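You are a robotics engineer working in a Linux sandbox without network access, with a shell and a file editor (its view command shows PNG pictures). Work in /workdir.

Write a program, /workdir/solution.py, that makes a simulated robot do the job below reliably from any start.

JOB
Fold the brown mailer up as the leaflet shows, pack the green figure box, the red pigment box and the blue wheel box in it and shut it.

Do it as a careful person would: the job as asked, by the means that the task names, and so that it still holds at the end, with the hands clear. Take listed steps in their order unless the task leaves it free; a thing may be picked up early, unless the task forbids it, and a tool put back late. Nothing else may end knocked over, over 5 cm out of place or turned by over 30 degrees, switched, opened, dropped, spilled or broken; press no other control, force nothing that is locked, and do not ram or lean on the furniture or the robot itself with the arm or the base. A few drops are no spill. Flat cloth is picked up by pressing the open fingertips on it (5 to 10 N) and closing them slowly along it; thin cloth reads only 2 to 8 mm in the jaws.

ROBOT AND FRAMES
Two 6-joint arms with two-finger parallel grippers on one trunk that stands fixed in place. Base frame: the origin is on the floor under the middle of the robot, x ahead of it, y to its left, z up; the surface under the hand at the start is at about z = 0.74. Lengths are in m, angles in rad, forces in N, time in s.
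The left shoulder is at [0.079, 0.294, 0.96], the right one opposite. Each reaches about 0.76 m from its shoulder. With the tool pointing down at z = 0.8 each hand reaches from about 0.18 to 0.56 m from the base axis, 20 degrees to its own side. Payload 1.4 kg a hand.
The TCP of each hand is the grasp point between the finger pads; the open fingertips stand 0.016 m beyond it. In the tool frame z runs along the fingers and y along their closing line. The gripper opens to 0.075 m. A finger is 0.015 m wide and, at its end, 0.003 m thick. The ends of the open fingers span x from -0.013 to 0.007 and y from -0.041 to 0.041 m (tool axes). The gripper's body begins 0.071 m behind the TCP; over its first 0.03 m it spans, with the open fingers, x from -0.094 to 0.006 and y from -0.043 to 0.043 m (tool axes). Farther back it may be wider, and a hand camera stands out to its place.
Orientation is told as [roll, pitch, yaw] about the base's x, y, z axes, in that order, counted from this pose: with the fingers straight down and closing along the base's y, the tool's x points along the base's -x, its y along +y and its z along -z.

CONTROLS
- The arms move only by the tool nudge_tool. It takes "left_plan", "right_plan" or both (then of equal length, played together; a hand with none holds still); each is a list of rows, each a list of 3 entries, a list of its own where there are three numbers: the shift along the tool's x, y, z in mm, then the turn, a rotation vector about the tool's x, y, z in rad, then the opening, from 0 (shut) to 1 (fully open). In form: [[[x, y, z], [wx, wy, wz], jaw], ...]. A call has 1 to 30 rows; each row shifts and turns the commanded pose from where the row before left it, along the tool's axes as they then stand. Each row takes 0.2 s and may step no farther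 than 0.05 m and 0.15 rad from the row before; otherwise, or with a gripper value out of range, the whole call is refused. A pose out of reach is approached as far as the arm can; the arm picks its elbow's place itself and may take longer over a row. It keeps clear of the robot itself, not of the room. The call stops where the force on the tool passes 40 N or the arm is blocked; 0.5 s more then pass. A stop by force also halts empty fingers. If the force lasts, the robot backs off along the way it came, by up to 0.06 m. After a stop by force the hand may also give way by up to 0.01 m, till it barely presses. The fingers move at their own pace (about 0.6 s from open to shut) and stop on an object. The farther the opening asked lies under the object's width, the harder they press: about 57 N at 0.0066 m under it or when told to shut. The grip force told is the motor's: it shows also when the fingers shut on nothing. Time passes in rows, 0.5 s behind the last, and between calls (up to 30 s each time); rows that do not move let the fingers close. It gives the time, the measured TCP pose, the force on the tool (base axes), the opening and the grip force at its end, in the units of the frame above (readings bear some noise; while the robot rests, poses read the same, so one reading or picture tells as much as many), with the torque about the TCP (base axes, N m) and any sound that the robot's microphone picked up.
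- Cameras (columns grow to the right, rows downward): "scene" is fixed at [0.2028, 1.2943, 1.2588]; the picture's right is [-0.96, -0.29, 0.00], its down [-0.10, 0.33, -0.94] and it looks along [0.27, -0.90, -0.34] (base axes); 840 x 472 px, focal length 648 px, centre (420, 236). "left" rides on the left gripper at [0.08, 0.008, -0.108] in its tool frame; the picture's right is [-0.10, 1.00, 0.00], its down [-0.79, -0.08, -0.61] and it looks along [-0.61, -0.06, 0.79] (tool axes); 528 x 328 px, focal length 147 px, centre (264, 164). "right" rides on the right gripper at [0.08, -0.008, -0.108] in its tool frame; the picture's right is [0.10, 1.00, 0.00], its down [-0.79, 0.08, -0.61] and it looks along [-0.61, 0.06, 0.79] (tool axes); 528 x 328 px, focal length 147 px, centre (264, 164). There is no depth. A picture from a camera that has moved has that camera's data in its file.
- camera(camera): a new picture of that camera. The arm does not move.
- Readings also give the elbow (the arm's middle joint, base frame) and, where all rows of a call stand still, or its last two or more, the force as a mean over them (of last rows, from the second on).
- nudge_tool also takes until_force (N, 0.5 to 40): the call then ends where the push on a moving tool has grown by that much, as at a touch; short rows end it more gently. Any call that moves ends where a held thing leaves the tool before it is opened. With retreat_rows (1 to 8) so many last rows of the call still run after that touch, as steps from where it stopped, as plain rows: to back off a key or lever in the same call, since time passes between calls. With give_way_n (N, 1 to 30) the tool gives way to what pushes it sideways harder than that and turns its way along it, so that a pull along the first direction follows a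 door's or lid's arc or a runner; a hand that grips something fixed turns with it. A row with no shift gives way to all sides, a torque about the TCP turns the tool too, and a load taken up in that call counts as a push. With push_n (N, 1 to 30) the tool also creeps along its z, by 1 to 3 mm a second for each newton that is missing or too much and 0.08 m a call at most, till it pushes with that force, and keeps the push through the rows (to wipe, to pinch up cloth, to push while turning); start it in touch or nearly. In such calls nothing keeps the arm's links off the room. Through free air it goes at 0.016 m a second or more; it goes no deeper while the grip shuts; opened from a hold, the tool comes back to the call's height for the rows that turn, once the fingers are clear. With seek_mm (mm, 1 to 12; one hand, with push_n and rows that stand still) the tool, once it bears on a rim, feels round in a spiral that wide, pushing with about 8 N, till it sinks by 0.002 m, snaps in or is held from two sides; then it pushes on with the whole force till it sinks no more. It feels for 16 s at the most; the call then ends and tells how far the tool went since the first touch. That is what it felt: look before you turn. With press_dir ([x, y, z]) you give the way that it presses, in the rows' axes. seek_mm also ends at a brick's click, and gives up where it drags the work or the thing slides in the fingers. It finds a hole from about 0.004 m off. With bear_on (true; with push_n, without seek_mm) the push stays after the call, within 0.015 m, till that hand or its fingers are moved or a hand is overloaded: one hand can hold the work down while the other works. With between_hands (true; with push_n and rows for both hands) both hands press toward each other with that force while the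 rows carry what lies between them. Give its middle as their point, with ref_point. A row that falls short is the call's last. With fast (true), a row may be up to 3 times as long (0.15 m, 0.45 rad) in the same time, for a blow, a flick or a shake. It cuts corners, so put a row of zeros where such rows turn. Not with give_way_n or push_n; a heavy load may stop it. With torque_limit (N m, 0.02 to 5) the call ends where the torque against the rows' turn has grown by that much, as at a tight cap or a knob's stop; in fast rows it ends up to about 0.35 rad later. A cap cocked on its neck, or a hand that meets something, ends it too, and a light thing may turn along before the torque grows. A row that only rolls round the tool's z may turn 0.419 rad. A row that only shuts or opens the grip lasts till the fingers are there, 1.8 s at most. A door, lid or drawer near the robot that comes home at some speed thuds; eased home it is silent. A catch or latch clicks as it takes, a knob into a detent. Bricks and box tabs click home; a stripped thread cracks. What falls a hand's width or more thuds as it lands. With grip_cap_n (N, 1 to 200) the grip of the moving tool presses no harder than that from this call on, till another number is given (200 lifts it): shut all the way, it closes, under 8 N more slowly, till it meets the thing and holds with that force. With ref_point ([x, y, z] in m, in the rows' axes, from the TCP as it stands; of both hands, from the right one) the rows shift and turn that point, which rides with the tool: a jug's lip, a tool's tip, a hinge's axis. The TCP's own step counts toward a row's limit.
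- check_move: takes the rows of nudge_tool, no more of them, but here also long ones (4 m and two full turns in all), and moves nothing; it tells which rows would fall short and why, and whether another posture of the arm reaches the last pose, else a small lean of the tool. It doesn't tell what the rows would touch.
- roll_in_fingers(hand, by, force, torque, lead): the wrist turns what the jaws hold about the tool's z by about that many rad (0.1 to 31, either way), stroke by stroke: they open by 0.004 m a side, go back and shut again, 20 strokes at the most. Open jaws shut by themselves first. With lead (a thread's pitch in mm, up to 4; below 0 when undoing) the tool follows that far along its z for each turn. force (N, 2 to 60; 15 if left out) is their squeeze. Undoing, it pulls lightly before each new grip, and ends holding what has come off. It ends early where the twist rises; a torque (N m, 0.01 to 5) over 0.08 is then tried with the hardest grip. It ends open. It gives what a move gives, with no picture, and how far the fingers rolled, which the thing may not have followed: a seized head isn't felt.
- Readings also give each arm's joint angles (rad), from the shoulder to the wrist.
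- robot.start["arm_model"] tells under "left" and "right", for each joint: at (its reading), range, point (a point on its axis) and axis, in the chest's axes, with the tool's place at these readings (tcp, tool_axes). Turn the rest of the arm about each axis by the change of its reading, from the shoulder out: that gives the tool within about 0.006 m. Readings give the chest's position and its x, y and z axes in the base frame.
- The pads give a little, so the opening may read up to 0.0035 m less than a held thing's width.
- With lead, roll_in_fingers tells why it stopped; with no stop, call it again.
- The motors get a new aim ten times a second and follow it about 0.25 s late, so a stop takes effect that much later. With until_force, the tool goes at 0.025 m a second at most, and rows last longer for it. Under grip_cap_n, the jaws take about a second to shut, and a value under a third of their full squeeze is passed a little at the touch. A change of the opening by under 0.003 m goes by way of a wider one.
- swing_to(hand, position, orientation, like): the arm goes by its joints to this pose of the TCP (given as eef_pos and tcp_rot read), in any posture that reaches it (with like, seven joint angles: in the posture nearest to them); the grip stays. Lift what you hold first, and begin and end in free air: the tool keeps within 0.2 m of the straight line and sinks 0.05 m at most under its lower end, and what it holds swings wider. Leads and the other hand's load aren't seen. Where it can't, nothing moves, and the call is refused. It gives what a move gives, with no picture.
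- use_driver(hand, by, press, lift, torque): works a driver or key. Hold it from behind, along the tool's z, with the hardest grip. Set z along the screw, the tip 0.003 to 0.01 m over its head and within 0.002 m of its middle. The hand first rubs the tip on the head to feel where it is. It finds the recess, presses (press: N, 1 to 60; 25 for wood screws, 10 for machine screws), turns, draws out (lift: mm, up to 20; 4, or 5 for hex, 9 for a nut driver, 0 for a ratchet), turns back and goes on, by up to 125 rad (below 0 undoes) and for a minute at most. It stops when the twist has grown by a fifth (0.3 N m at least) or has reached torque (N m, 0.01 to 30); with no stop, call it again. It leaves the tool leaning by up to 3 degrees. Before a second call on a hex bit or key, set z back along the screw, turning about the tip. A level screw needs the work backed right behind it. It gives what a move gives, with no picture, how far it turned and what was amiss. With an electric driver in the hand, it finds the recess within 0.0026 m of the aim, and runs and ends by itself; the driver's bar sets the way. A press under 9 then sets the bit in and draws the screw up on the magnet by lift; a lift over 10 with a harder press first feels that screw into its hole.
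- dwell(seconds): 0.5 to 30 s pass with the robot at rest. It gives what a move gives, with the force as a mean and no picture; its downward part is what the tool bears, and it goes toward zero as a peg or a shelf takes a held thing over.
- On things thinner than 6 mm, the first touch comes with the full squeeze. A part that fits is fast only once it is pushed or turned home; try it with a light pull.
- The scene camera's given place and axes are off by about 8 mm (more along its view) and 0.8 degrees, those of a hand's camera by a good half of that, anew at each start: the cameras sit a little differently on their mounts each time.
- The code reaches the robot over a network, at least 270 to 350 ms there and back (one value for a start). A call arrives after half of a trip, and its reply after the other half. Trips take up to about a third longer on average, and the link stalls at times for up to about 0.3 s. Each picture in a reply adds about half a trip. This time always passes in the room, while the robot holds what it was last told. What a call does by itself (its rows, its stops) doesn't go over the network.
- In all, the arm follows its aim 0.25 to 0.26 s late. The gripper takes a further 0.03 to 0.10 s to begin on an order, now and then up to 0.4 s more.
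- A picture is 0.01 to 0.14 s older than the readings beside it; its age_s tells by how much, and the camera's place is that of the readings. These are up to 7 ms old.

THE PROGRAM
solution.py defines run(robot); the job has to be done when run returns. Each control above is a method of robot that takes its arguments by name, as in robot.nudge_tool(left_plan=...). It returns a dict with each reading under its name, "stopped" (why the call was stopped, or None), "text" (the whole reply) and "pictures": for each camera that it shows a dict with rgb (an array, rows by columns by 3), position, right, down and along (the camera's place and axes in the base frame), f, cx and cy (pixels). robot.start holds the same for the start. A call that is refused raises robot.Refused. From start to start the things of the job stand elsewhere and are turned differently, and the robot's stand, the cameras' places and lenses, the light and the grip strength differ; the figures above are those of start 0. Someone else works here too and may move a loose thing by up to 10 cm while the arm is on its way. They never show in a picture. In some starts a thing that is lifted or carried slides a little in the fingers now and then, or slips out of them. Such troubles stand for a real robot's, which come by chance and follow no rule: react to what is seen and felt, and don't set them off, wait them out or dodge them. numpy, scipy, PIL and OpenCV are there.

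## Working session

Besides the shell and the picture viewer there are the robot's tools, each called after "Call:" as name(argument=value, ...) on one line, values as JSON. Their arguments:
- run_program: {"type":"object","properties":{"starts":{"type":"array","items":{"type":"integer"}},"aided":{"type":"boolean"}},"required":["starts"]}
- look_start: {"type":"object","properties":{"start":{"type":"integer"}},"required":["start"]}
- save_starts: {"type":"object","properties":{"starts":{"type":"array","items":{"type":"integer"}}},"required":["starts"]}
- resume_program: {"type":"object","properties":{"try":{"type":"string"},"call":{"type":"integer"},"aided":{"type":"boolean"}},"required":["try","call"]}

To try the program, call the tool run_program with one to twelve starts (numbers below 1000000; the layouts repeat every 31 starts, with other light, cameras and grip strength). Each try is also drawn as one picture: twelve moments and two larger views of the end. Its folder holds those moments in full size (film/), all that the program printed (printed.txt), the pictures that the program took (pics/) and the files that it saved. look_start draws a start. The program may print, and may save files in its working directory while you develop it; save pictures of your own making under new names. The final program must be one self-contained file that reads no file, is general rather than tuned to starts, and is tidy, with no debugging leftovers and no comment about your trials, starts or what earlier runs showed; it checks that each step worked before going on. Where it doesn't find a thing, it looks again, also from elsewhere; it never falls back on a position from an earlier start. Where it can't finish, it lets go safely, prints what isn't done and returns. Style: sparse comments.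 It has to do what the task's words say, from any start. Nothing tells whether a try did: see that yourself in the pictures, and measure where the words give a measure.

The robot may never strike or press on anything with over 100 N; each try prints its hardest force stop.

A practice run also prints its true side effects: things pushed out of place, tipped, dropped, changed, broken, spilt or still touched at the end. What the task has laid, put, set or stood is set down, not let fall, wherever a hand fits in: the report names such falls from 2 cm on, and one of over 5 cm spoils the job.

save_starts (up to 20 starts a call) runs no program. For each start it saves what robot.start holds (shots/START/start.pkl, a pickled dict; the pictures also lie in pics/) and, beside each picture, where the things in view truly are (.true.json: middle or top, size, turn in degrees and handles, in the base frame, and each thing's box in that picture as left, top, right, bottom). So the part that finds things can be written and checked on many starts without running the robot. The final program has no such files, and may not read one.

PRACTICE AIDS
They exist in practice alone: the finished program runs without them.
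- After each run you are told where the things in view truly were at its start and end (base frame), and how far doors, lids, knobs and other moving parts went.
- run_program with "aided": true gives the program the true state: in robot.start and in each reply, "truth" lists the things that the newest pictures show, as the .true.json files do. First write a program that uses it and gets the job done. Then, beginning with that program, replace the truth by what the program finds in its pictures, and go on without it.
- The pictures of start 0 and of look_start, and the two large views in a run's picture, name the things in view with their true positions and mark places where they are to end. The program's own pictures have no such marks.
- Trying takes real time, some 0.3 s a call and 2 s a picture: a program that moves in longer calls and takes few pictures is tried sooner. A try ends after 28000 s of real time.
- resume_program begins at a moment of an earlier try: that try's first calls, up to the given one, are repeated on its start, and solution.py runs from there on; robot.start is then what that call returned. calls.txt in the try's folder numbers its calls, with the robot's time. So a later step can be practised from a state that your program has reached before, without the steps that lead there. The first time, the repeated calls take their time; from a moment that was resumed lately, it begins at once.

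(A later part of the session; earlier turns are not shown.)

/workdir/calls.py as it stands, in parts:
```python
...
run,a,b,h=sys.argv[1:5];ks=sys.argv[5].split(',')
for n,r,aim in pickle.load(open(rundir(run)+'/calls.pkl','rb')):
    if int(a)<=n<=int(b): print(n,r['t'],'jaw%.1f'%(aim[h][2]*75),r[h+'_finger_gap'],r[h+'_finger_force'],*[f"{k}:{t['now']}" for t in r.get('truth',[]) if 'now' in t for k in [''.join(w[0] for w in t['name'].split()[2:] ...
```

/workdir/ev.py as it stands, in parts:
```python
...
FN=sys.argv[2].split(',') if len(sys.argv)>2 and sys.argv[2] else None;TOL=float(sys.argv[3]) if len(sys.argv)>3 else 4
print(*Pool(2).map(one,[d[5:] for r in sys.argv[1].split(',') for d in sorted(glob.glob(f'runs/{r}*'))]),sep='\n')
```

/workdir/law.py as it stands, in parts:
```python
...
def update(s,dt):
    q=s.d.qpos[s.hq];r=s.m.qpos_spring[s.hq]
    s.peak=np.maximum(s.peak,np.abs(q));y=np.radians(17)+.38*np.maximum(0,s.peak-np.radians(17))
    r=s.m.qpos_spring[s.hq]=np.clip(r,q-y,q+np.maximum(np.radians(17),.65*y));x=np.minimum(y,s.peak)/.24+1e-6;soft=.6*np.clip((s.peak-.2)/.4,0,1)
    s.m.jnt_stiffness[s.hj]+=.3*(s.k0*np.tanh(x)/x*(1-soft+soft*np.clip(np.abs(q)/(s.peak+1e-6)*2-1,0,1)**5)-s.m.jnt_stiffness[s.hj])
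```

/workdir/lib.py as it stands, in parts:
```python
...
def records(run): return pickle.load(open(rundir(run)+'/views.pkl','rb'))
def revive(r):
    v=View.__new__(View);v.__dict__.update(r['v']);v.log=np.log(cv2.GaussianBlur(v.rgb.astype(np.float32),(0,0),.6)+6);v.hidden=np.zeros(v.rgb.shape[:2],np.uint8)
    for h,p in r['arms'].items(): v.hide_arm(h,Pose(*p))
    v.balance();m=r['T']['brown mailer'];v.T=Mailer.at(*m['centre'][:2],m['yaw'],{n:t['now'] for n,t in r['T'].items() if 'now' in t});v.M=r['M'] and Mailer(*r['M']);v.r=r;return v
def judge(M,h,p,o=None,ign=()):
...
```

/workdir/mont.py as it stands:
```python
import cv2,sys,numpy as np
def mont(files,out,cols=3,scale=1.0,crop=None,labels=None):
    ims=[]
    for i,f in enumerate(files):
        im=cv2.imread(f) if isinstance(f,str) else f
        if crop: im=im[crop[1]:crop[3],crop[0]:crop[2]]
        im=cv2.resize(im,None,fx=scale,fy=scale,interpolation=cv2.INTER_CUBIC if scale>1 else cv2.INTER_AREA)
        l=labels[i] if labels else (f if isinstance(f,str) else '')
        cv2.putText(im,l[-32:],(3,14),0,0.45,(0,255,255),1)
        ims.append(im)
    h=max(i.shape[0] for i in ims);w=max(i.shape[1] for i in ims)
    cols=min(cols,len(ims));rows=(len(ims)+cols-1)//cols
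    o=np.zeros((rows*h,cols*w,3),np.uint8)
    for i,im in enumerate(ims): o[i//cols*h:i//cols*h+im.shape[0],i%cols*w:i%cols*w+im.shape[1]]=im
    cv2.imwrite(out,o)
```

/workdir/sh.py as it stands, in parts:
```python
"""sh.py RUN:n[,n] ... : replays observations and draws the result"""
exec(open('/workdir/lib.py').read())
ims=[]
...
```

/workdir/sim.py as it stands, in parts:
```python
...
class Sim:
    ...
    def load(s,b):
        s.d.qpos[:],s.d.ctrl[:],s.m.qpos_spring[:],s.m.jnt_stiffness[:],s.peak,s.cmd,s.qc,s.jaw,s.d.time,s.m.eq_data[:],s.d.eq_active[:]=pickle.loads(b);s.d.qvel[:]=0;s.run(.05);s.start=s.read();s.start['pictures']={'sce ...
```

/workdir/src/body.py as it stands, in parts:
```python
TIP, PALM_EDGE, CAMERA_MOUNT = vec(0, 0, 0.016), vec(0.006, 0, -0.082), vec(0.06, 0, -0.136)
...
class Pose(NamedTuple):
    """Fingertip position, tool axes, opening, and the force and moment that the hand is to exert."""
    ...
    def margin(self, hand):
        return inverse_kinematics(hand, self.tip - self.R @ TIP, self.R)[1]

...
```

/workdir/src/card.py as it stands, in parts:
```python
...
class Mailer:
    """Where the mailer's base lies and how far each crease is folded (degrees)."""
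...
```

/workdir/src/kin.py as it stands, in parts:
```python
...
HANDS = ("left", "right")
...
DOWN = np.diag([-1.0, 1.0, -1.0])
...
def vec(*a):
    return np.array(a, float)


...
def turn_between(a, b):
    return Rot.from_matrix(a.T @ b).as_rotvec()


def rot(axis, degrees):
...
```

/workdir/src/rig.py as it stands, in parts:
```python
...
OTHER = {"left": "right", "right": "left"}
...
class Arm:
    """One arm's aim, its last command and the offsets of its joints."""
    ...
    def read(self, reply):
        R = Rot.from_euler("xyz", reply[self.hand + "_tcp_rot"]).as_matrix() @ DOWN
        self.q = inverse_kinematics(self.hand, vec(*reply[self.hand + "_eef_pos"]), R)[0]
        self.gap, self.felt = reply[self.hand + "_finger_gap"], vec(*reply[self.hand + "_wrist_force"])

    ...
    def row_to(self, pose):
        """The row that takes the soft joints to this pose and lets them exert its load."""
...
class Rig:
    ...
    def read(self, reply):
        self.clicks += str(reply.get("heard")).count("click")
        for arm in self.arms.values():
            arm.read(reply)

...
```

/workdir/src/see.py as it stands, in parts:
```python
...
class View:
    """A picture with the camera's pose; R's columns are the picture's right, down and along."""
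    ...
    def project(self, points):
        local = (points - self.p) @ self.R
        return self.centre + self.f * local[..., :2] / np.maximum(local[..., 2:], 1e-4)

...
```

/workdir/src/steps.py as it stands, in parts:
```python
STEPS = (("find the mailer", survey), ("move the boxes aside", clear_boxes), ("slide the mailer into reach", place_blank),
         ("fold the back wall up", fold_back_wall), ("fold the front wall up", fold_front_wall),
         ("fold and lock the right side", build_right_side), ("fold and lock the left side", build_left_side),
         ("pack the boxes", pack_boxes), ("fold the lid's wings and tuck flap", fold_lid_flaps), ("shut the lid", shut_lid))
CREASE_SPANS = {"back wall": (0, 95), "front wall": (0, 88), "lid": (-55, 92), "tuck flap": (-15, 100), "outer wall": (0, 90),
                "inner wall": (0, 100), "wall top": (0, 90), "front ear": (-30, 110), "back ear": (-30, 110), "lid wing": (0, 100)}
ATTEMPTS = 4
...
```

```bash
cd /workdir && ./sm | grep -vE '^[0-3] '
```

```text
# runs/092_start101
4 459,68,-94 fw:53 bw:58 lbe:-7 rbe:-7
 TXT stopped in row 9 (right hand): the held thing left the tool; the commanded pose is now the measured one
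 TXT heard: click, click
5 477,62,-89 fw:87 bw:91 lbe:121 rfe:90 rbe:90 row:90 rwt:81 riw:99
 TXT stopped in row 23 (left hand): the held thing left the tool; the commanded pose is now the measured one
 TXT heard: click, click
6 443,-5,-90 fw:84 lfe:90 lbe:90 low:90 lwt:83 liw:97 rlw:5 riw:102
TROUBLE 342 a pose is out of the right arm's reach pack_box
t 431,-19,-111
 TXT stopped in row 7 (right hand): the held thing left the tool; the commanded pose is now the measured one
7 430,-19,-111
8 427,-4,-90 l:-3 tf:52 llw:89 rlw:88
9 420,-3,-90 l:91 tf:88
# runs/092_start105
4 440,79,-93 fw:53 bw:57 lbe:-10 rbe:-8
 TXT stopped in row 20 (right hand): the held thing left the tool; the commanded pose is now the measured one
TROUBLE 316 the right wall's tabs did not click home roll_side
t 455,76,-84 fw:86 bw:91 lbe:117 rfe:90 rbe:90 row:90 rwt:59 riw:116
 TXT stopped in row 5 (right hand): the held thing left the tool; the commanded pose is now the measured one
 TXT left hand out of reach, approached as far as the arm can: row 10 (row 10: the arm would meet the other arm; short by 0.002 m and 0.07 rad)
TROUBLE 383 an arm fell short hook_front carry_to
t 464,67,-86 fw:59 lbe:100 rfe:94 rlw:4 row:43 rwt:32 riw:86
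TROUBLE 439 the right hand has no hold of the right front ear hook_front close_on check_hold
t 465,94,-88 fw:75 rfe:70 row:34 rwt:52 riw:66
5 427,131,-59 fw:53 bw:53 lbe:56 row:40 rwt:35 riw:69
FAILED
# runs/092_start106
4 445,66,-94 fw:54 bw:57 l:-29 lbe:-11 rbe:-5
TROUBLE 269 the right wall's tabs did not click home roll_side
t 470,60,-83 fw:88 bw:91 lbe:119 rfe:90 rbe:90 row:90 rwt:67 riw:107
TROUBLE 318 the right hand has no hold of the right front ear hook_front close_on check_hold
t 467,86,-90 fw:76 bw:88 lbe:100 rfe:66 rlw:6 row:32 rwt:58 riw:59
TROUBLE 398 the right wall's tabs did not click home roll_side
t 454,77,-90 fw:89 bw:92 lbe:119 rfe:84 row:46 rwt:43 riw:54
5 471,72,-90 fw:54 bw:66 lbe:72 rfe:79 row:19 rwt:34
FAILED
# runs/092_start107
4 439,75,-94 fw:53 bw:58 lbe:-10 rbe:-10
TROUBLE 267 the right wall's tabs did not click home roll_side
t 460,71,-84 fw:86 bw:91 lbe:118 rfe:90 rbe:90 row:90 rwt:66 riw:109
TROUBLE 307 the right hand has no hold of the right front ear hook_front close_on check_hold
t 464,72,-91 fw:75 bw:87 lbe:97 rfe:55 rlw:6 row:24 rwt:54 riw:62
TROUBLE 387 the right wall's tabs did not click home roll_side
t 455,84,-93 fw:88 bw:92 lbe:120 rfe:91 row:38 rwt:46 riw:77
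5 473,75,-92 fw:53 bw:65 lbe:71 rfe:78 row:17 rwt:32 riw:56
FAILED
```

```bash
cd /workdir && for s in 101 105 106 107; do echo "# $s"; awk '/== hook_front /{f=1} /TROUBLE|== 6/{if(f)exit} f' runs/092_start$s/log.txt | grep -vE '^(close_on|release)' | cut -c1-150; done
```

```text
# 101
== hook_front 244 t566.5
 est-true -14.6,-0.3,-0.8 s0.92
carry_to R98,-36,49 e-1,-1,3 F2,-2,6 g2.1 fw:89
carry_to L-94,45,28 e-3,2,2 F-1,-0,1 g2.1 lbe:119 bw:82 rfe:89 M:476,62,-89,0
carry_to L-93,44,26 e-3,3,2 F1,-1,10 g2.1 lbe:121 bw:92
look_from_si R179,-11,131 e-1,-1,1 F0,1,0 fw:87
 est-true -13.1,1.4,-0.5 s0.92
== roll_sider 256 t589.7
 est-true -13.6,1.8,-0.4 s0.92
roll_side R99,12,32 e0,2,6 F-1,1,-2 g9.2 row:90 rbe:90 rlw:10 rwt:66 riw:114
 TXT stopped in row 9 (right hand): the held thing left the tool; the commanded pose is now the measured one
seat_tabs L-88,47,26 e-2,4,2 F0,-2,11 g2.1 R95,13,30 e-5,3,1 F-0,-0,15 g9.2 rwt:71 riw:109
seat_tabs R95,13,30 e-5,3,1 F-0,-0,15 g9.2 
 TXT heard: click, click
seat_tabs R93,13,29 e-6,3,-0 F-0,1,17 g15 rwt:81 riw:99
## 5 477,62,-89 fw:87 bw:91 lbe:121 rfe:90 rbe:90 row:90 rwt:81 riw:99
# 105
== hook_front 286 t675.3
 est-true -2.0,-8.3,-1.7 s0.89
carry_to R98,-38,47 e-0,-2,1 F2,-1,5 g2 fw:89
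carry_to L-93,49,25 e-2,2,0 F-1,0,1 g2 lbe:116 bw:84 M:452,77,-87,0
carry_to L-91,48,25 e-1,4,2 F1,-0,14 g2 bw:92
look_from_si R180,-13,132 e-0,-3,2 F-0,2,-0 fw:86
 est-true -0.9,-7.5,-1.2 s0.91
== roll_sider 298 t697.6
 est-true -1.0,-7.4,-1.3 s0.90
roll_side R98,13,33 e-1,3,6 F-0,1,-0 g9.2 rbe:90 row:90 rwt:62 riw:117 rfe:90
seat_tabs R96,15,33 e-3,5,4 F-2,2,9 g9.2 
seat_tabs R96,14,32 e-3,4,2 F-1,3,10 g15 rwt:66 riw:110
roll_side R99,10,30 e-0,-0,3 F-1,-1,-0 g13 rwt:60 riw:118
seat_tabs R96,12,31 e-3,2,2 F-2,1,15 g9.2 
seat_tabs R94,12,31 e-5,2,2 F-3,3,12 g15 rwt:63 riw:110
 TXT stopped in row 20 (right hand): the held thing left the tool; the commanded pose is now the measured one
roll_side L-89,52,25 e-2,4,2 F1,1,7 g2 R102,10,27 e3,0,1 F-0,-1,0 g9 rwt:59 riw:120 M:456,75,-85,1
roll_side R102,10,27 e3,0,1 F-0,-1,0 g9 
seat_tabs R98,8,23 e-1,-2,-6 F-1,1,18 g9.6 low:0 rwt:63 riw:117
seat_tabs R96,9,24 e-3,-1,-5 F-2,2,18 g15 riw:112
roll_side R102,7,24 e3,-3,-3 F-0,0,-1 g9.6 rwt:60 riw:120
seat_tabs R98,8,25 e-1,-2,-5 F-2,1,17 g9.6 
seat_tabs R96,8,25 e-3,-2,-5 F-3,1,17 g15 riw:116
# 106
== hook_front 240 t555.5
 est-true -2.9,1.0,0.4 s0.90
carry_to R99,-32,46 e-1,3,-0 F-0,-1,5 g2.1 fw:89
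carry_to L-93,47,25 e-5,0,-1 F-2,-1,1 g2 bw:83 lbe:119 M:467,61,-84,0
carry_to L-92,47,24 e-4,3,-0 F1,-2,11 g2 bw:92 lbe:121
 est-true -2.4,1.4,-0.5 s0.92
== roll_sider 252 t578.6
 est-true -2.2,1.5,-0.5 s0.91
roll_side R98,16,30 e-1,6,3 F-0,1,-1 g9.3 row:90 rwt:65 riw:115 rbe:90
seat_tabs R95,18,31 e-4,8,2 F-2,2,11 g9.3 
seat_tabs R93,18,32 e-6,8,2 F-3,3,11 g15 rwt:69 riw:104
roll_side R98,13,29 e-1,3,3 F-2,1,-0 g9.3 rwt:64 riw:116
seat_tabs R95,15,31 e-4,5,2 F-2,2,15 g9.2 
seat_tabs R93,15,31 e-6,5,2 F-4,2,14 g15 rwt:69 riw:104
roll_side R99,8,26 e0,-2,-0 F-1,1,-1 g9.3 rwt:65 riw:115 M:470,60,-83,0
seat_tabs R95,10,28 e-4,0,-1 F-0,-2,19 g9.2 rwt:68 riw:112
seat_tabs R94,9,26 e-5,-1,-3 F-2,-2,21 g15 riw:107
roll_side R98,8,24 e-1,-2,-2 F-1,-0,0 g9.3 rwt:64 riw:115 lbe:119
seat_tabs R96,11,26 e-3,1,-3 F-1,-0,19 g9.2 rwt:67 riw:113
seat_tabs R94,10,26 e-5,0,-3 F-1,0,20 g15 riw:107
# 107
== hook_front 238 t570.7
 est-true -4.7,-3.1,-0.3 rlw-5 s0.89
carry_to R99,-38,44 e0,-3,-2 F1,-3,5 g2.2 fw:89
carry_to L-94,46,26 e-3,1,0 F-2,-1,1 g2.2 bw:82 lbe:118 M:457,72,-87,0
carry_to L-92,45,26 e-1,2,2 F1,-1,10 g2.2 bw:92 lbe:120
 est-true -3.3,-1.6,-0.8 s0.91
== roll_sider 250 t594.2
 est-true -4.2,-0.9,-0.8 s0.91
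roll_side R100,14,29 e1,4,3 F-1,2,-1 g9.5 rfe:90 row:90 rwt:67 riw:112 rlw:10
seat_tabs R98,16,31 e-1,6,2 F-1,3,14 g9.5 
seat_tabs R96,16,31 e-3,6,2 F-2,3,11 g15 rwt:70 riw:104
roll_side R100,13,29 e1,3,3 F-1,1,-1 g9 rwt:66 riw:114
seat_tabs R96,15,31 e-3,5,1 F3,-0,18 g12 rwt:69 riw:107
seat_tabs R97,15,31 e-2,5,2 F-0,1,17 g14 
roll_side R101,7,25 e2,-3,-1 F1,-2,-0 g8.8 fw:87 rwt:65 riw:115 M:460,71,-85,0
seat_tabs R101,7,23 e1,-3,-6 F-1,0,20 g9.2 rwt:68 riw:112
seat_tabs R97,8,24 e-2,-2,-5 F-1,0,20 g15 riw:107
roll_side R103,7,23 e4,-3,-3 F-0,0,-1 g9.7 low:0 rwt:65 lbe:118 riw:115
seat_tabs R99,7,24 e0,-3,-6 F-0,0,19 g9.7 
seat_tabs R98,9,25 e-1,-1,-5 F-1,-0,19 g14 riw:109
```

```bash
cd /workdir && cat > tabs.py <<'E'
import sys,pickle,glob,numpy as np
exec(open('/workdir/lib.py').read())
for r in sys.argv[1:]:
  for d in sorted(glob.glob(f'runs/{r}*')):
    print('#',d);calls=pickle.load(open(d+'/calls.pkl','rb'));done=set();cnt=0
    for n,rep,aims in calls:
        T={t['name'].replace('brown mailer ',''):t for t in rep.get('truth') or []}
        for h in HANDS:
            try: a,b,c=[T[f'{h} {k}']['now'] for k in('outer wall','wall top','inner wall')]
            except KeyError: continue
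            if a+b+c>250 and h not in done and cnt<7:
                cnt+=1
                A=np.radians([a,a+b,a+b+c]);w=103.2+np.cos(A)@[73,6.8,73.6];z=np.sin(A)@[73,6.8,73.6]
                print(n,h[0],'%.1f %.1f %.1f w%.1f z%.1f gap%.1f grip%.0f Fz%.0f'%(a,b,c,w,z,rep[h+'_finger_gap']*1e3,rep[h+'_finger_force'],rep[h+'_wrist_force'][2]),'fw%.1f bw%.1f'%(T['front wall']['now'],T['back wall']['now']),*['%.1f'%T[k]['now'] for k in (h+' front ear',h+' back ear') if k in T],rep.get('heard') or '')
                if 'click' in str(rep.get('heard')): done.add(h);cnt=0
E
python tabs.py 092 085_start104
```

```text
# runs/092_start101Traceback (most recent call last):
  File "/workdir/tabs.py", line 14, in <module>
    print(n,h[0],'%.1f %.1f %.1f w%.1f z%.1f gap%.1f grip%.0f Fz%.0f'%(a,b,c,w,z,rep[h+'_finger_gap']*1e3,rep[h+'_finger_force'],rep[h+'_wrist_force'][2]),'fw%.1f bw%.1f'%(T['front wall']['now'],T['back wall']['now']),*['%.1f'%T[k]['now'] for k in (h+' front ear',h+' back ear') if k in T],rep.get('heard') or '')
                                                                                                                                                                            ~^^^^^^^^^^^^^^
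KeyError: 'front wall'
```

```bash
cd /workdir && python - <<'E'
s=open('tabs.py').read()
s=s.replace("done=set();cnt=0","done=set();cnt=0;T={}").replace("T={t['name'].replace('brown mailer ',''):t for t in rep.get('truth') or []}","T.update({t['name'].replace('brown mailer ',''):t for t in rep.get('truth') or []})").replace('cnt<7','cnt<6')
open('tabs.py','w').write(s)
E
python tabs.py 092 085_start104 085_start101
```

```text
# runs/092_start101
262 r 90.1 66.2 113.7 w96.8 z2.1 gap9.2 grip10 Fz-2 fw87.0 bw91.1 89.7 89.7 
263 r 90.1 66.1 113.7 w96.7 z2.1 gap9.1 grip8 Fz1 fw87.0 bw91.1 89.7 89.7 
264 r 90.0 71.1 109.0 w96.9 z1.6 gap9.2 grip10 Fz15 fw87.0 bw90.6 89.6 89.6 
265 r 89.7 80.6 98.7 w95.6 z0.6 gap15.1 grip0 Fz17 fw87.0 bw90.6 89.5 89.6 click, click
313 l 90.0 69.7 110.4 w97.0 z1.8 gap9.3 grip6 Fz-0 fw83.9 bw90.1 89.6 89.6 
314 l 90.0 70.4 109.6 w96.8 z1.7 gap9.2 grip5 Fz3 fw83.9 bw90.1 89.6 89.6 
315 l 89.8 75.3 104.9 w96.9 z1.1 gap9.3 grip5 Fz12 fw83.8 bw90.1 89.6 89.6 
316 l 89.7 82.8 96.6 w95.7 z0.3 gap15.2 grip0 Fz12 fw83.8 bw90.1 89.5 89.6 click, click
# runs/092_start105
304 r 90.3 62.4 117.3 w96.8 z2.5 gap9.2 grip6 Fz0 fw86.3 bw91.2 89.9 89.9 
305 r 90.3 62.4 117.3 w96.8 z2.5 gap9.2 grip7 Fz9 fw86.3 bw91.2 89.9 89.8 
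306 r 89.8 65.8 109.9 w91.5 z2.4 gap15.2 grip0 Fz10 fw86.3 bw91.2 89.6 89.6 
307 r 90.2 59.5 117.6 w93.6 z2.9 gap12.8 grip0 Fz-0 fw86.3 bw91.2 90.0 89.8 
308 r 90.3 61.3 118.4 w96.8 z2.6 gap9.2 grip4 Fz16 fw86.3 bw91.2 90.0 90.0 
309 r 89.8 63.3 110.0 w88.5 z3.0 gap15.2 grip0 Fz12 fw86.3 bw91.2 89.7 89.6 
# runs/092_start106
258 r 90.2 65.0 114.8 w96.8 z2.3 gap9.3 grip7 Fz-1 fw89.2 bw91.1 89.8 89.8 
259 r 90.1 65.6 114.3 w96.9 z2.2 gap9.3 grip7 Fz12 fw89.2 bw91.2 89.7 89.7 
260 r 89.6 69.3 104.1 w88.4 z2.4 gap15.2 grip0 Fz12 fw89.2 bw91.1 89.6 89.6 
261 r 90.2 63.9 115.9 w96.8 z2.4 gap9.3 grip6 Fz0 fw89.2 bw91.2 89.8 89.8 
262 r 90.1 65.5 114.4 w96.9 z2.2 gap9.2 grip5 Fz15 fw89.2 bw91.2 89.7 89.7 
263 r 89.6 69.2 104.2 w88.4 z2.4 gap15.1 grip0 Fz14 fw89.3 bw91.1 89.6 89.6 
# runs/092_start107
256 r 90.1 67.4 112.5 w96.8 z2.0 gap9.5 grip8 Fz-1 fw87.7 bw91.1 89.7 89.7 
257 r 90.1 67.5 112.5 w96.9 z2.0 gap9.5 grip6 Fz14 fw87.7 bw91.1 89.7 89.7 
258 r 89.6 69.6 103.8 w88.4 z2.4 gap15.4 grip0 Fz11 fw87.7 bw91.1 89.6 89.6 
259 r 90.1 65.6 114.3 w96.9 z2.2 gap9.0 grip23 Fz-1 fw87.7 bw91.1 89.7 89.7 
260 r 90.3 69.3 106.6 w91.6 z1.9 gap11.9 grip29 Fz18 fw87.7 bw91.0 90.0 90.1 
261 r 89.7 70.1 106.0 w91.8 z1.9 gap14.5 grip0 Fz18 fw87.7 bw91.0 89.6 89.6 
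# runs/085_start104
239 r 90.1 65.9 113.9 w96.7 z2.2 gap9.4 grip4 Fz1 fw86.3 bw91.1 89.7 89.7 
240 r 90.1 67.0 112.9 w96.8 z2.0 gap9.4 grip5 Fz14 fw86.3 bw91.2 89.7 89.7 
241 r 89.5 72.2 101.2 w88.3 z2.1 gap15.3 grip0 Fz14 fw86.3 bw91.1 89.6 89.5 
242 r 90.1 67.5 112.5 w96.9 z2.0 gap8.8 grip31 Fz-1 fw86.3 bw91.1 89.7 89.6 
243 r 90.4 69.0 107.3 w92.1 z1.9 gap11.6 grip22 Fz21 fw86.3 bw91.0 90.6 90.4 
244 r 89.7 70.1 106.3 w92.2 z1.9 gap14.4 grip0 Fz20 fw86.3 bw91.1 89.6 89.6 
# runs/085_start101
259 r 90.3 61.0 118.7 w96.9 z2.7 gap8.8 grip25 Fz-0 fw81.6 bw91.2 90.0 89.9 
260 r 90.3 61.1 118.6 w96.8 z2.7 gap9.2 grip5 Fz11 fw81.6 bw91.2 90.0 90.0 
261 r 89.8 62.0 111.2 w88.5 z3.2 gap15.2 grip0 Fz12 fw81.6 bw91.2 89.6 89.6 
262 r 90.2 58.2 117.4 w91.8 z3.2 gap12.9 grip0 Fz0 fw81.6 bw91.2 89.8 89.8 
263 r 90.2 64.1 115.7 w96.8 z2.3 gap9.3 grip1 Fz15 fw81.6 bw91.2 89.8 89.8 
264 r 89.7 66.4 106.8 w88.3 z2.7 gap15.3 grip0 Fz14 fw81.6 bw91.2 89.6 89.6 
```

```bash
cd /workdir && cat lib.py | head -40; cat > /tmp/t.py <<'E'
exec(open('/workdir/lib.py').read())
import pickle,glob
for r,mk,h,ns in (('092_start101','roll_sider','right',range(262,266)),('092_start101','roll_sidel','left',range(313,317)),('092_start105','roll_sider','right',range(304,317)),('092_start106','roll_sider','right',range(258,267)),('092_start107','roll_sider','right',range(256,265))):
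    d=glob.glob(f'runs/{r}*')[0];st=pickle.loads(pickle.load(open(d+'/marks.pkl','rb'))[mk][1]);M=Mailer(*st['M']);A=Arm(h);A.offsets=st['arms'][h]['offsets'];print(r)
    for n,rep,aims in pickle.load(open(d+'/calls.pkl','rb')):
        if n in ns:
            aim=Pose(*aims[h]);A.aim=aim;A.read(rep);A.command=(aim.tip,aim.R);A.row_to(aim);P=A.pose
            f=lambda p:np.round((p-M.origin)@M.axes*1000,1)
            print(' ',n,f(P.tip),f(P.tip+P.R@PALM_EDGE),np.round(np.degrees(P.R@turn_between(aim.R,P.R))@M.axes,1),'cmd%.0f Fz%.0f gap%.1f'%(-aim.force[2],A.felt[2],A.gap*1e3))
E
python /tmp/t.py
```

```text
import sys;sys.path.insert(0,"/workdir")
for f in open('/workdir/parts').read().split(): exec(compile(open(f'/workdir/src/{f}.py').read(),f'/workdir/src/{f}.py','exec'))
import pickle,glob,time,top
from mont import mont
np.set_printoptions(suppress=True,linewidth=190,precision=1)
def draw(v,M,reach=3,sc=1):
    im=v.rgb[...,::-1].copy();im[v.hidden>0]=im[v.hidden>0]//2+np.uint8([60,0,0]);im=cv2.resize(im,None,fx=sc,fy=sc);F=M.frames()
    pa,fl,px,out,w=match_edges(v,F,reach)
    for q,k in zip(v.project(carry(F,pa,fl)),w): cv2.circle(im,tuple(np.int32(((q+.5)*sc-.5)*8)),8,(0,255,0) if k else (0,0,255),-1,16,3)
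    return im
class Shot:
    def __init__(s,n): s.start=top.start(n)
    def camera(s,camera): return s.start
def truecam(c,v,M):
    c.expect(M,.01,.01);c.fit([v],(30,20,12,8,5,3,3));return c.support
def rundir(run): return glob.glob(f'/workdir/runs/{run}*')[0]
def records(run): return pickle.load(open(rundir(run)+'/views.pkl','rb'))
def revive(r):
    v=View.__new__(View);v.__dict__.update(r['v']);v.log=np.log(cv2.GaussianBlur(v.rgb.astype(np.float32),(0,0),.6)+6);v.hidden=np.zeros(v.rgb.shape[:2],np.uint8)
    for h,p in r['arms'].items(): v.hide_arm(h,Pose(*p))
    v.balance();m=r['T']['brown mailer'];v.T=Mailer.at(*m['centre'][:2],m['yaw'],{n:t['now'] for n,t in r['T'].items() if 'now' in t});v.M=r['M'] and Mailer(*r['M']);v.r=r;return v
def judge(M,h,p,o=None,ign=()):
    """worst of margin*100 and clearances"""
    if p.margin(h)<0: return round(p.margin(h)*100)-20,'reach'
    d=clearances(h,p,M,o and arm_points(OTHER[h],o));d={k:v for k,v in d.items() if not any(i in k for i in ign)};d['reach']=p.margin(h)*100;k=min(d,key=d.get);return round(d[k]),(''.join(w[0] for w in k.split()) if ' ' in k else k)
def observations(run,only=None):
    """(cell, views, args, kwargs, truth) for each observe call of a run; cell.picture replays"""
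    R=records(run)
    for i,r in enumerate(R):
        if 'obs' in r and (not only or r['n'] in only):
            n,a,k,_=r['obs'];vs=[revive(x) for x in R[i-n+1:i+1]];c=Cell.__new__(Cell);c.errors,c.covariance,c.mailer=r['errors'],r['cov'].copy(),vs[0].M;c.picture={v.name:v for v in vs}.get
            k={**k,**({'options':[Mailer(**m) for m in k['options']]} if 'options' in k else {})};yield c,vs,a,k,vs[-1].T
def tilt(M): return np.degrees(np.arccos(min(1,M.axes[2,2])))
def ang(M): return ' '.join(f"{''.join(w[0] for w in n.split())}:{a:.0f}" for n,a in M.angles.items() if abs(a)>3)
PN='hand wrist motor fore f1 f2 f3 f4 palm stalk cam'.split()
def near(a,b,n=1):
    """closest parts of left pose a and right pose b"""
    return sorted((round((cdist(x,y).min()-r-s)*1e3),PN[i],PN[j]) for i,(x,r) in enumerate(arm_parts('left',a)) for j,(y,s) in enumerate(arm_parts('right',b)))[:n]
def commanded(h,p):
    A=Arm(h);A.aim=p;A.command=(p.tip,p.R);A.row_to(p);return Pose(A.command[0]+A.command[1]@TIP,A.command[1],p.jaw)
092_start101
  262 [99. 12. 32.] [100.4 -51.7  84. ] [0.6 0.3 0.1] cmd-0 Fz-2 gap9.2
  263 [95.2 18.9 38.8] [ 97.2 -47.   88.1] [3.  0.8 0.3] cmd18 Fz1 gap9.1
  264 [94.1 12.5 30. ] [ 95.9 -51.5  81.4] [1.  0.5 0.3] cmd18 Fz15 gap9.2
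  265 [92.4 12.6 28.9] [ 94.5 -51.5  80.4] [ 1.   1.3 -0.1] cmd18 Fz17 gap15.1
092_start101
  313 [-101.2    9.4   28.7] [-101.6  -53.5   81.7] [-0.3  0.1  0.5] cmd-0 Fz-0 gap9.3
  314 [-100.9    9.2   28.3] [-101.1  -53.8   81.2] [-0.2  0.5  0.3] cmd-0 Fz3 gap9.2
  315 [-97.   11.3  29.3] [-98.1 -52.   81.8] [ 0.2 -0.1 -0. ] cmd18 Fz12 gap9.3
  316 [-95.4  10.3  28.5] [-96.7 -52.9  81. ] [ 0.1 -0.2 -0.2] cmd18 Fz12 gap15.2
092_start105
  304 [98.4 13.2 32.5] [ 99.9 -51.2  83.7] [1.3 0.3 0.3] cmd-0 Fz0 gap9.2
  305 [96.  14.7 33.3] [ 97.8 -50.4  83.5] [2.1 0.7 0.2] cmd18 Fz9 gap9.2
  306 [95.8 13.9 31.8] [ 97.6 -50.9  82.3] [1.9 1.  0.1] cmd18 Fz10 gap15.2
  307 [99.   9.5 29.6] [100.3 -54.1  81.6] [0.5 0.2 0.2] cmd-0 Fz-0 gap12.8
  308 [95.8 11.6 31.2] [ 97.8 -52.4  82.8] [0.9 0.7 0.5] cmd21 Fz16 gap9.2
  309 [93.8 11.5 31.3] [ 96.3 -52.4  82.9] [0.8 1.2 0.5] cmd21 Fz12 gap15.2
  310 [100.6   5.2  26.9] [101.8 -57.6  80. ] [-0.4 -0.4  0.5] cmd-0 Fz-1 gap8.6
  311 [102.   10.   27.5] [101.9 -53.1  80.2] [-0.1 -0.8 -0.2] cmd-0 Fz0 gap9.0
  312 [98.3  7.7 23.2] [ 99.4 -55.   76.4] [-0.4 -0.   0.2] cmd24 Fz18 gap9.6
  313 [95.7  8.5 24. ] [ 97.3 -54.3  77. ] [-0.4  0.4  0.3] cmd24 Fz18 gap14.6
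  314 [101.9   6.9  23.6] [102.9 -55.6  77.1] [-0.7 -0.2  0.2] cmd-0 Fz-1 gap9.6
  315 [97.9  8.  24.7] [100.  -54.7  77.8] [-0.5  0.4  0.8] cmd24 Fz17 gap9.6
  316 [96.2  7.9 24.6] [ 98.6 -54.8  77.7] [-0.5  0.8  0.8] cmd24 Fz17 gap15.4
092_start106
  258 [98.2 15.8 29.6] [ 99.6 -48.6  80.7] [1.3 0.5 0.1] cmd-0 Fz-1 gap9.3
  259 [95.1 17.7 31.4] [ 97.  -46.9  82.2] [1.6 0.8 0.3] cmd18 Fz12 gap9.3
  260 [92.8 17.8 31.7] [ 95.3 -47.   82.2] [1.9 1.3 0.4] cmd18 Fz12 gap15.2
  261 [98.4 13.2 28.9] [100.1 -50.4  80.9] [0.5 0.5 0.4] cmd-0 Fz0 gap9.3
  262 [94.8 15.1 31.1] [ 97.1 -48.9  82.6] [1.  0.9 0.6] cmd21 Fz15 gap9.2
  263 [92.8 15.2 31. ] [ 95.8 -48.8  82.5] [1.  1.4 0.7] cmd21 Fz14 gap15.1
  264 [99.2  7.9 26. ] [100.5 -54.9  79.1] [-0.4  0.1  0.3] cmd-0 Fz-1 gap9.3
  265 [95.  10.6 27.8] [ 97.2 -53.   80. ] [0.4 0.3 0.9] cmd24 Fz19 gap9.2
  266 [94.1  9.  26.3] [ 96.5 -54.2  78.8] [0.1 0.4 1.1] cmd24 Fz21 gap15.3
092_start107
  256 [99.3 13.2 29.2] [100.3 -50.8  80.9] [ 0.9  0.3 -0.2] cmd-0 Fz-1 gap9.5
  257 [97.  15.5 31.4] [ 98.5 -49.1  82.2] [1.6 0.4 0.2] cmd18 Fz14 gap9.5
  258 [95.5 15.4 31. ] [ 97.2 -49.1  82. ] [1.5 0.8 0.1] cmd18 Fz11 gap15.4
  259 [99.1 12.2 28.8] [100.2 -51.6  80.6] [ 0.7 -0.3  0.4] cmd-0 Fz-1 gap9.0
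  260 [95.5 14.2 30.8] [ 97.7 -50.   82.1] [1.2 0.9 0.5] cmd21 Fz18 gap11.9
  261 [96.6 14.2 30.8] [ 98.7 -50.2  81.9] [1.4 0.9 0.3] cmd21 Fz18 gap14.5
  262 [100.3   5.9  25.4] [101.4 -56.8  78.6] [-0.5 -0.8  0.9] cmd-0 Fz-0 gap8.8
  263 [99.8  5.7 23.2] [101.3 -56.6  76.8] [-0.9 -0.6  1.1] cmd24 Fz20 gap9.2
  264 [96.6  6.9 24.3] [ 98.6 -56.   77.1] [-0.2 -0.1  1.1] cmd24 Fz20 gap15.4
```

```bash
cd /workdir && ls runs/092_start106/pics | grep -E '^(259|260|265)_' ; python - <<'E'
import cv2,numpy as np
d='runs/092_start106/pics/'
ims=[cv2.resize(cv2.imread(d+f)[y:y+h,x:x+w],None,fx=s,fy=s,interpolation=cv2.INTER_CUBIC) for f,x,y,w,h,s in (('259_right.png',180,128,200,200,2.5),('260_right.png',180,128,200,200,2.5),('265_right.png',180,128,200,200,2.5))]
cv2.imwrite('v/a.png',np.hstack(ims))
E
```

```text
260_right.json
260_right.png[ WARN:0@0.009] global loadsave.cpp:275 findDecoder imread_('runs/092_start106/pics/259_right.png'): can't open/read file: check file path/integrity
Traceback (most recent call last):
  File "<stdin>", line 3, in <module>
TypeError: 'NoneType' object is not subscriptable
```

View /workdir/v/a.png

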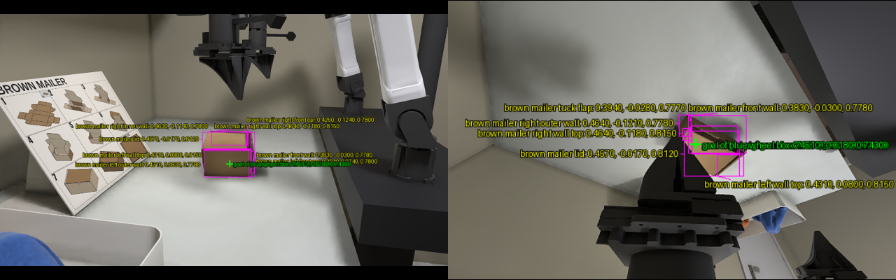

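```bash
cd /workdir && ls runs/092_start106/pics/*.png | wc -l; ls runs/092_start106/pics | grep png | sort -n | awk -F_ '$1>250 && $1<275' | tr '\n' ' '; sed -n '256,262p' runs/092_start106/calls.txt | cut -c1-100; grep -n "finger\|palm" sim.py | head -20
```

```text
142
254_right.png 255_scene.png 260_right.png 261_scene.png 263_right.png 264_scene.png 271_right.png 272_scene.png 274_right.png 256 586.9 s nudge_tool
257 593.8 s nudge_tool
258 599.8 s nudge_tool
259 602.5 s nudge_tool
260 604.0 s nudge_tool
261 608.2 s nudge_tool
262 611.1 s nudge_tool
142:            r.update({h+'_eef_pos':p.round(4).tolist(),h+'_tcp_rot':Rot.from_matrix(R@DOWN).as_euler('xyz').round(3).tolist(),h+'_wrist_force':(F+np.random.randn(3)*.5).round(1).tolist(),h+'_moment':M.round(2).tolist(),h+'_finger_gap':round(max(0,2*s.d.joint(h+'f1').qpos[0]),4),h+'_joint angles':np.insert(q,2,0).round(3).tolist()})
```

```bash
cd /workdir && cat > /tmp/t.py <<'E'
exec(open('/workdir/lib.py').read())
out=[]
for run in ('092_start101','092_start106','092_start105'):
  for r in records(run):
    v=r['v']
    if v['name'] in HANDS:
        o=Pose(*r['arms'][OTHER[v['name']]]);V=View.__new__(View);V.__dict__.update(v)
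        c=o.tip+o.R@vec(-.02,0,-.07);d=c-V.p;px=V.project(c[None])[0]
        if d@V.R[:,2]>0.05 and 40<px[0]<490 and 40<px[1]<290: out.append((round(d@V.R[:,2],3),run,r['n'],np.round(-d@o.R/np.linalg.norm(d),1),px.round(),round(o.jaw*75)))
for o in sorted(out,key=lambda o:o[0])[:8]: print(o)
E
python /tmp/t.py; sed -n 1,40p src/see.py
```

```text
(np.float64(0.19), '092_start106', 194, array([-1. , -0.1,  0.2]), array([440.,  60.]), 2)
(np.float64(0.191), '092_start106', 344, array([-1. , -0.1,  0.2]), array([443.,  59.]), 2)
(np.float64(0.191), '092_start105', 257, array([-1. ,  0.1,  0.2]), array([85., 60.]), 2)
(np.float64(0.191), '092_start105', 260, array([-1. ,  0.1,  0.2]), array([83., 60.]), 2)
(np.float64(0.193), '092_start106', 349, array([-1. , -0.1,  0.2]), array([440.,  60.]), 2)
(np.float64(0.193), '092_start105', 251, array([-1. ,  0.1,  0.2]), array([86., 61.]), 2)
(np.float64(0.194), '092_start106', 188, array([-1. , -0.1,  0.2]), array([438.,  64.]), 2)
(np.float64(0.195), '092_start105', 344, array([-1. ,  0.1,  0.2]), array([88., 66.]), 2)


BALL = np.array([unit((x, y, z)) for x in (-1, 0, 1) for y in (-1, 0, 1) for z in (-1, 0, 1) if x or y or z])


class View:
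    """A picture with the camera's pose; R's columns are the picture's right, down and along."""

    def __init__(self, name, picture):
        self.name, self.rgb = name, picture["rgb"]
        self.given = vec(*picture["position"]), np.column_stack([picture[k] for k in ("right", "down", "along")])
        self.p, self.R = self.given
        self.q, self.sensitivity = None, np.eye(6)
        self.f, self.centre = picture["f"], vec(picture["cx"], picture["cy"]) - 0.5
        self.log = np.log(cv2.GaussianBlur(self.rgb.astype(np.float32), (0, 0), 0.6) + 6)
        self.hidden, self.evidence = np.zeros(self.rgb.shape[:2], np.uint8), None

    def mount(self, q, flex):
        p, R, _, _ = forward_kinematics(self.name, q)
        self.q, self.given = q + flex, ((self.p - p) @ R, R.T @ self.R)

    def correct(self, errors, slack=np.zeros(6)):
        """Places the camera for these errors of its joints and its mount."""
        p, R = self.given[0] + errors[-6:-3], turn(errors[-3:]) @ self.given[1]
        if self.q is not None:
            tcp, tool, joints, axes = forward_kinematics(self.name, self.q + errors[:6])
            p, R = tcp + tool @ p, tool @ R
            self.sensitivity = np.hstack([np.hstack([np.cross(axes, p - joints), axes]).T, block_diag(tool, tool)])
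        self.p, self.R = p + slack[:3], turn(slack[3:]) @ R

    def gradient(self, points, directions):
        """How each point's pixel moves along its direction as the point moves."""
        local = (points - self.p) @ self.R
        deeper = -(directions * local[:, :2]).sum(1) / local[:, 2]
        return np.column_stack([directions, deeper]) * self.f / local[:, 2:] @ self.R.T

    def project(self, points):
        local = (points - self.p) @ self.R
        return self.centre + self.f * local[..., :2] / np.maximum(local[..., 2:], 1e-4)
```

```bash
cd /workdir && cat > /tmp/t.py <<'E'
exec(open('/workdir/lib.py').read())
for hd in (90,135,0,-45):
  for t in (0,20):
    p=Pose(vec(.33,.68,.96),rot('x',t)@rot('z',hd-180)@DOWN);print(hd,t,round(p.margin('left'),2),p.R[:,0])
for hd in (-30,0,45,90): p=Pose(vec(.33,.68,.96),rot('x',20)@rot('z',hd)@DOWN);print(hd,round(p.margin('left'),2),p.R[:,0])
E
python /tmp/t.py
./x 'h="right";m=look_from_side(c,h,{"right outer wall":(10,60)});st=side_stroke(m,h);c.travel(h,st[0],m);c.move({h:st+st[-1:]},step=7)
pose=c.arms[h].aim.raised(0)
for f in (10,18,25,31,36):
    c.move({h:[pose.pressing(f,PALM_EDGE)]*2},step=4)
c.move({h:[pose.pressing(f,PALM_EDGE).but(jaw=.2)]*3})
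let_go(c)
for hd,j in ((90,9),(90,30),(-30,9),(0,9)):
    c.travel("left",Pose(vec(.33,.68,.96),rot("x",20)@rot("z",hd)@DOWN,j/75),c.mailer);c.picture("scene")' -r 092_start106:roll_sider
```

```text
90 0 -0.41 [-0.  1.  0.]
90 20 -0.34 [-0.   0.9  0.3]
135 0 -0.16 [-0.7  0.7  0. ]
135 20 0.45 [-0.7  0.7  0.2]
0 0 -0.05 [1. 0. 0.]
0 20 -0.1 [1. 0. 0.]
-45 0 -0.31 [ 0.7 -0.7  0. ]
-45 20 0.41 [ 0.7 -0.7 -0.2]
-30 0.41 [-0.9  0.5  0.2]
0 0.33 [-1.  0.  0.]
45 0.26 [-0.7 -0.7 -0.2]
90 0.3 [-0.  -0.9 -0.3]
resume 092_start106 252
```

```bash
cd /workdir && python - <<'E'
exec(open('/workdir/lib.py').read())
for hd in (-45,-50,-60,-70): p=Pose(vec(.33,.68,.96),rot('x',20)@rot('z',hd)@DOWN);print(hd,round(p.margin('left'),2))
E
sed -i 's/((90,9),(90,30),(-30,9),(0,9))/((90,9),(12,9),(-48,9),(-48,40))/' solution.py
```

```text
-45 0.45
-50 0.39
-60 0.21
-70 0.03
```

Call:
resume_program(try="092_start106", call=252, aided=true)

```text
start 106: the program ran to its end; ended at 609 s after 11 calls; force stops 0; side effects: mailer front is still touched; mailer left back ear is still touched; mailer right side is still touched; mailer right inner is still touched; mailer right roll is still touched; picture: runs/093_start106/film.png
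truly, at the start (base frame, m): brown mailer middle [0.357, 0.067, 0.741], turned -85.0 degrees; green figure box middle [0.551, -0.179, 0.748], turned 102.0 degrees; brown mailer inside top [0.361, 0.068, 0.743], turned -85.0 degrees; red pigment box middle [0.419, -0.333, 0.748], turned -78.0 degrees; blue wheel box middle [0.527, -0.309, 0.748], turned 80.0 degrees; brown mailer front wall middle [0.259, 0.059, 0.741], turned to 0.0 degrees (shut 90.0, open 0.0); brown mailer right front ear middle [0.27, -0.068, 0.741], turned to -0.0 degrees (shut 90.0, open 0.0); brown mailer left front ear middle [0.25, 0.187, 0.741], turned to -0.0 degrees (shut 90.0, open 0.0); brown mailer right outer wall middle [0.368, -0.072, 0.741], turned to 0.0 degrees (shut 90.0, open 0.0); brown mailer left outer wall middle [0.345, 0.207, 0.741], turned to 0.0 degrees (shut 90.0, open 0.0); brown mailer back wall middle [0.454, 0.075, 0.741], turned to -0.0 degrees (shut 90.0, open 0.0); brown mailer right wall top middle [0.371, -0.112, 0.741], turned to 0.0 degrees (shut 90.0, open 0.0); brown mailer right inner wall middle [0.374, -0.151, 0.741], turned to 0.0 degrees (shut 90.0, open 0.0); brown mailer left wall top middle [0.342, 0.247, 0.741], turned to 0.0 degrees (shut 90.0, open 0.0); brown mailer right back ear middle [0.463, -0.052, 0.741], turned to 0.0 degrees (shut 90.0, open 0.0); brown mailer left back ear middle [0.443, 0.202, 0.741], turned to 0.0 degrees (shut 90.0, open 0.0)
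truly, at the end (base frame, m): brown mailer middle [0.469, 0.06, 0.742], turned -84.0 degrees; green figure box middle [0.631, -0.325, 0.748], turned 0.0 degrees; brown mailer inside top [0.473, 0.06, 0.744], turned -84.0 degrees; red pigment box middle [0.419, -0.333, 0.748], turned -78.0 degrees; blue wheel box middle [0.527, -0.309, 0.748], turned 80.0 degrees; brown mailer right inner wall middle [0.478, -0.037, 0.78], turned to 96.8 degrees (shut 90.0, open 0.0); brown mailer right outer wall middle [0.478, -0.043, 0.779], turned to 89.7 degrees (shut 90.0, open 0.0); brown mailer left back ear middle [0.497, 0.149, 0.778], turned to 120.5 degrees (shut 90.0, open 0.0); brown mailer right back ear middle [0.511, -0.037, 0.778], turned to 89.6 degrees (shut 90.0, open 0.0); brown mailer right wall top middle [0.478, -0.04, 0.816], turned to 83.5 degrees (shut 90.0, open 0.0); brown mailer right front ear middle [0.444, -0.043, 0.777], turned to 89.6 degrees (shut 90.0, open 0.0); brown mailer left outer wall middle [0.456, 0.199, 0.743], turned to 0.5 degrees (shut 90.0, open 0.0); brown mailer back wall middle [0.529, 0.066, 0.78], turned to 90.7 degrees (shut 90.0, open 0.0); brown mailer left wall top middle [0.452, 0.239, 0.744], turned to 1.1 degrees (shut 90.0, open 0.0); brown mailer left front ear middle [0.395, 0.181, 0.777], turned to 0.9 degrees (shut 90.0, open 0.0); brown mailer left lid wing middle [0.544, 0.187, 0.87], turned to 0.2 degrees (shut 90.0, open 0.0)
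truly, parts that move: brown mailer front wall turns from 90 (shut) to 0 (open) degrees: 0 at the start, 0 to 89.5 on the way, 89.2 at the end; brown mailer right front ear turns from 90 (shut) to 0 (open) degrees: -0 at the start, -0 to 166.5 on the way, 89.6 at the end; brown mailer left front ear turns from 90 (shut) to 0 (open) degrees: -0 at the start, -0 to 0.9 on the way, 0.9 at the end; brown mailer right outer wall turns from 90 (shut) to 0 (open) degrees: 0 at the start, 0 to 90.1 on the way, 89.7 at the end; brown mailer left outer wall turns from 90 (shut) to 0 (open) degrees: 0 at the start, 0 to 2.1 on the way, 0.5 at the end; brown mailer back wall turns from 90 (shut) to 0 (open) degrees: -0 at the start, -0 to 148.7 on the way, 90.7 at the end; brown mailer right wall top turns from 90 (shut) to 0 (open) degrees: 0 at the start, 0 to 83.5 on the way, 83.5 at the end; brown mailer right inner wall turns from 90 (shut) to 0 (open) degrees: 0 at the start, 0 to 113.5 on the way, 96.8 at the end
```

```bash
cd /workdir && ./lg 40 | cut -c1-140; python tabs.py 093; python - <<'E'
exec(open('/workdir/lib.py').read())
ims=[]
for r in records('093')[-4:]:
    v=revive(r);o=Pose(*r['arms']['left']);x,y=v.project((o.tip+o.R@vec(-.02,0,-.07))[None])[0].astype(int)
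    im=cv2.copyMakeBorder(v.rgb[...,::-1],200,200,200,200,0)[y+110:y+285,x+110:x+290];im=(255*(im/255)**.5).astype(np.uint8);ims.append(cv2.resize(im,None,fx=2,fy=2,interpolation=cv2.INTER_CUBIC))
cv2.imwrite('v/a.png',np.hstack(ims))
E
```

```text
# runs/093_start106
start fw:89 rfe:88 row:31 bw:92 rbe:88 lbe:121 l:-29 rlw:12 M:467,61,-84,0 GRE:631,-325,748,0,0 RED:419,-333,748,-78,0 BLU:527,-309,748,80,0
 est-true -2.2,1.4,-0.5 s0.93
 TXT stopped in row 22 (right hand): the held thing left the tool; the commanded pose is now the measured one
main L-90,49,24 e-4,3,0 F1,-1,10 g2 R97,14,30 e-3,4,4 F-0,1,-1 g9.3 row:90 rwt:66 riw:114 rbe:90 rlw:9
main R97,14,30 e-3,4,4 F-0,1,-1 g9.3 
main R96,17,31 e-3,7,5 F-1,2,8 g9.3 
main R95,17,31 e-5,7,5 F-1,1,15 g9.3 rwt:70 riw:110
 TXT heard: click, click
main R95,16,29 e-4,6,3 F-1,2,22 g9.5 rwt:81 riw:100
 TXT stopped in row 4 (right hand): the arm was blocked; the commanded pose is now the measured one
main R98,16,28 e0,0,0 F-1,-1,4 g9.5 rwt:84 riw:97 M:469,60,-84,1
TROUBLE stopped in row 4 (right hand): the arm was blocked; the commanded pose is now the measured one ['main:1700']
== end 263 t609.1
# runs/093_start106
258 r 90.1 66.4 113.5 w96.8 z2.1 gap9.6 grip7 Fz2 fw89.2 bw91.0 89.7 89.7 
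259 r 90.1 66.4 113.5 w96.8 z2.1 gap9.3 grip6 Fz-1 fw89.2 bw90.8 89.7 89.7 
260 r 90.1 66.4 113.5 w96.8 z2.1 gap9.3 grip5 Fz8 fw89.2 bw90.8 89.7 89.7 
261 r 90.0 70.3 109.7 w96.8 z1.7 gap9.3 grip6 Fz15 fw89.2 bw90.8 89.6 89.6 
262 r 89.7 80.7 99.6 w96.9 z0.5 gap9.5 grip7 Fz22 fw89.2 bw90.8 89.6 89.6 click, click
```

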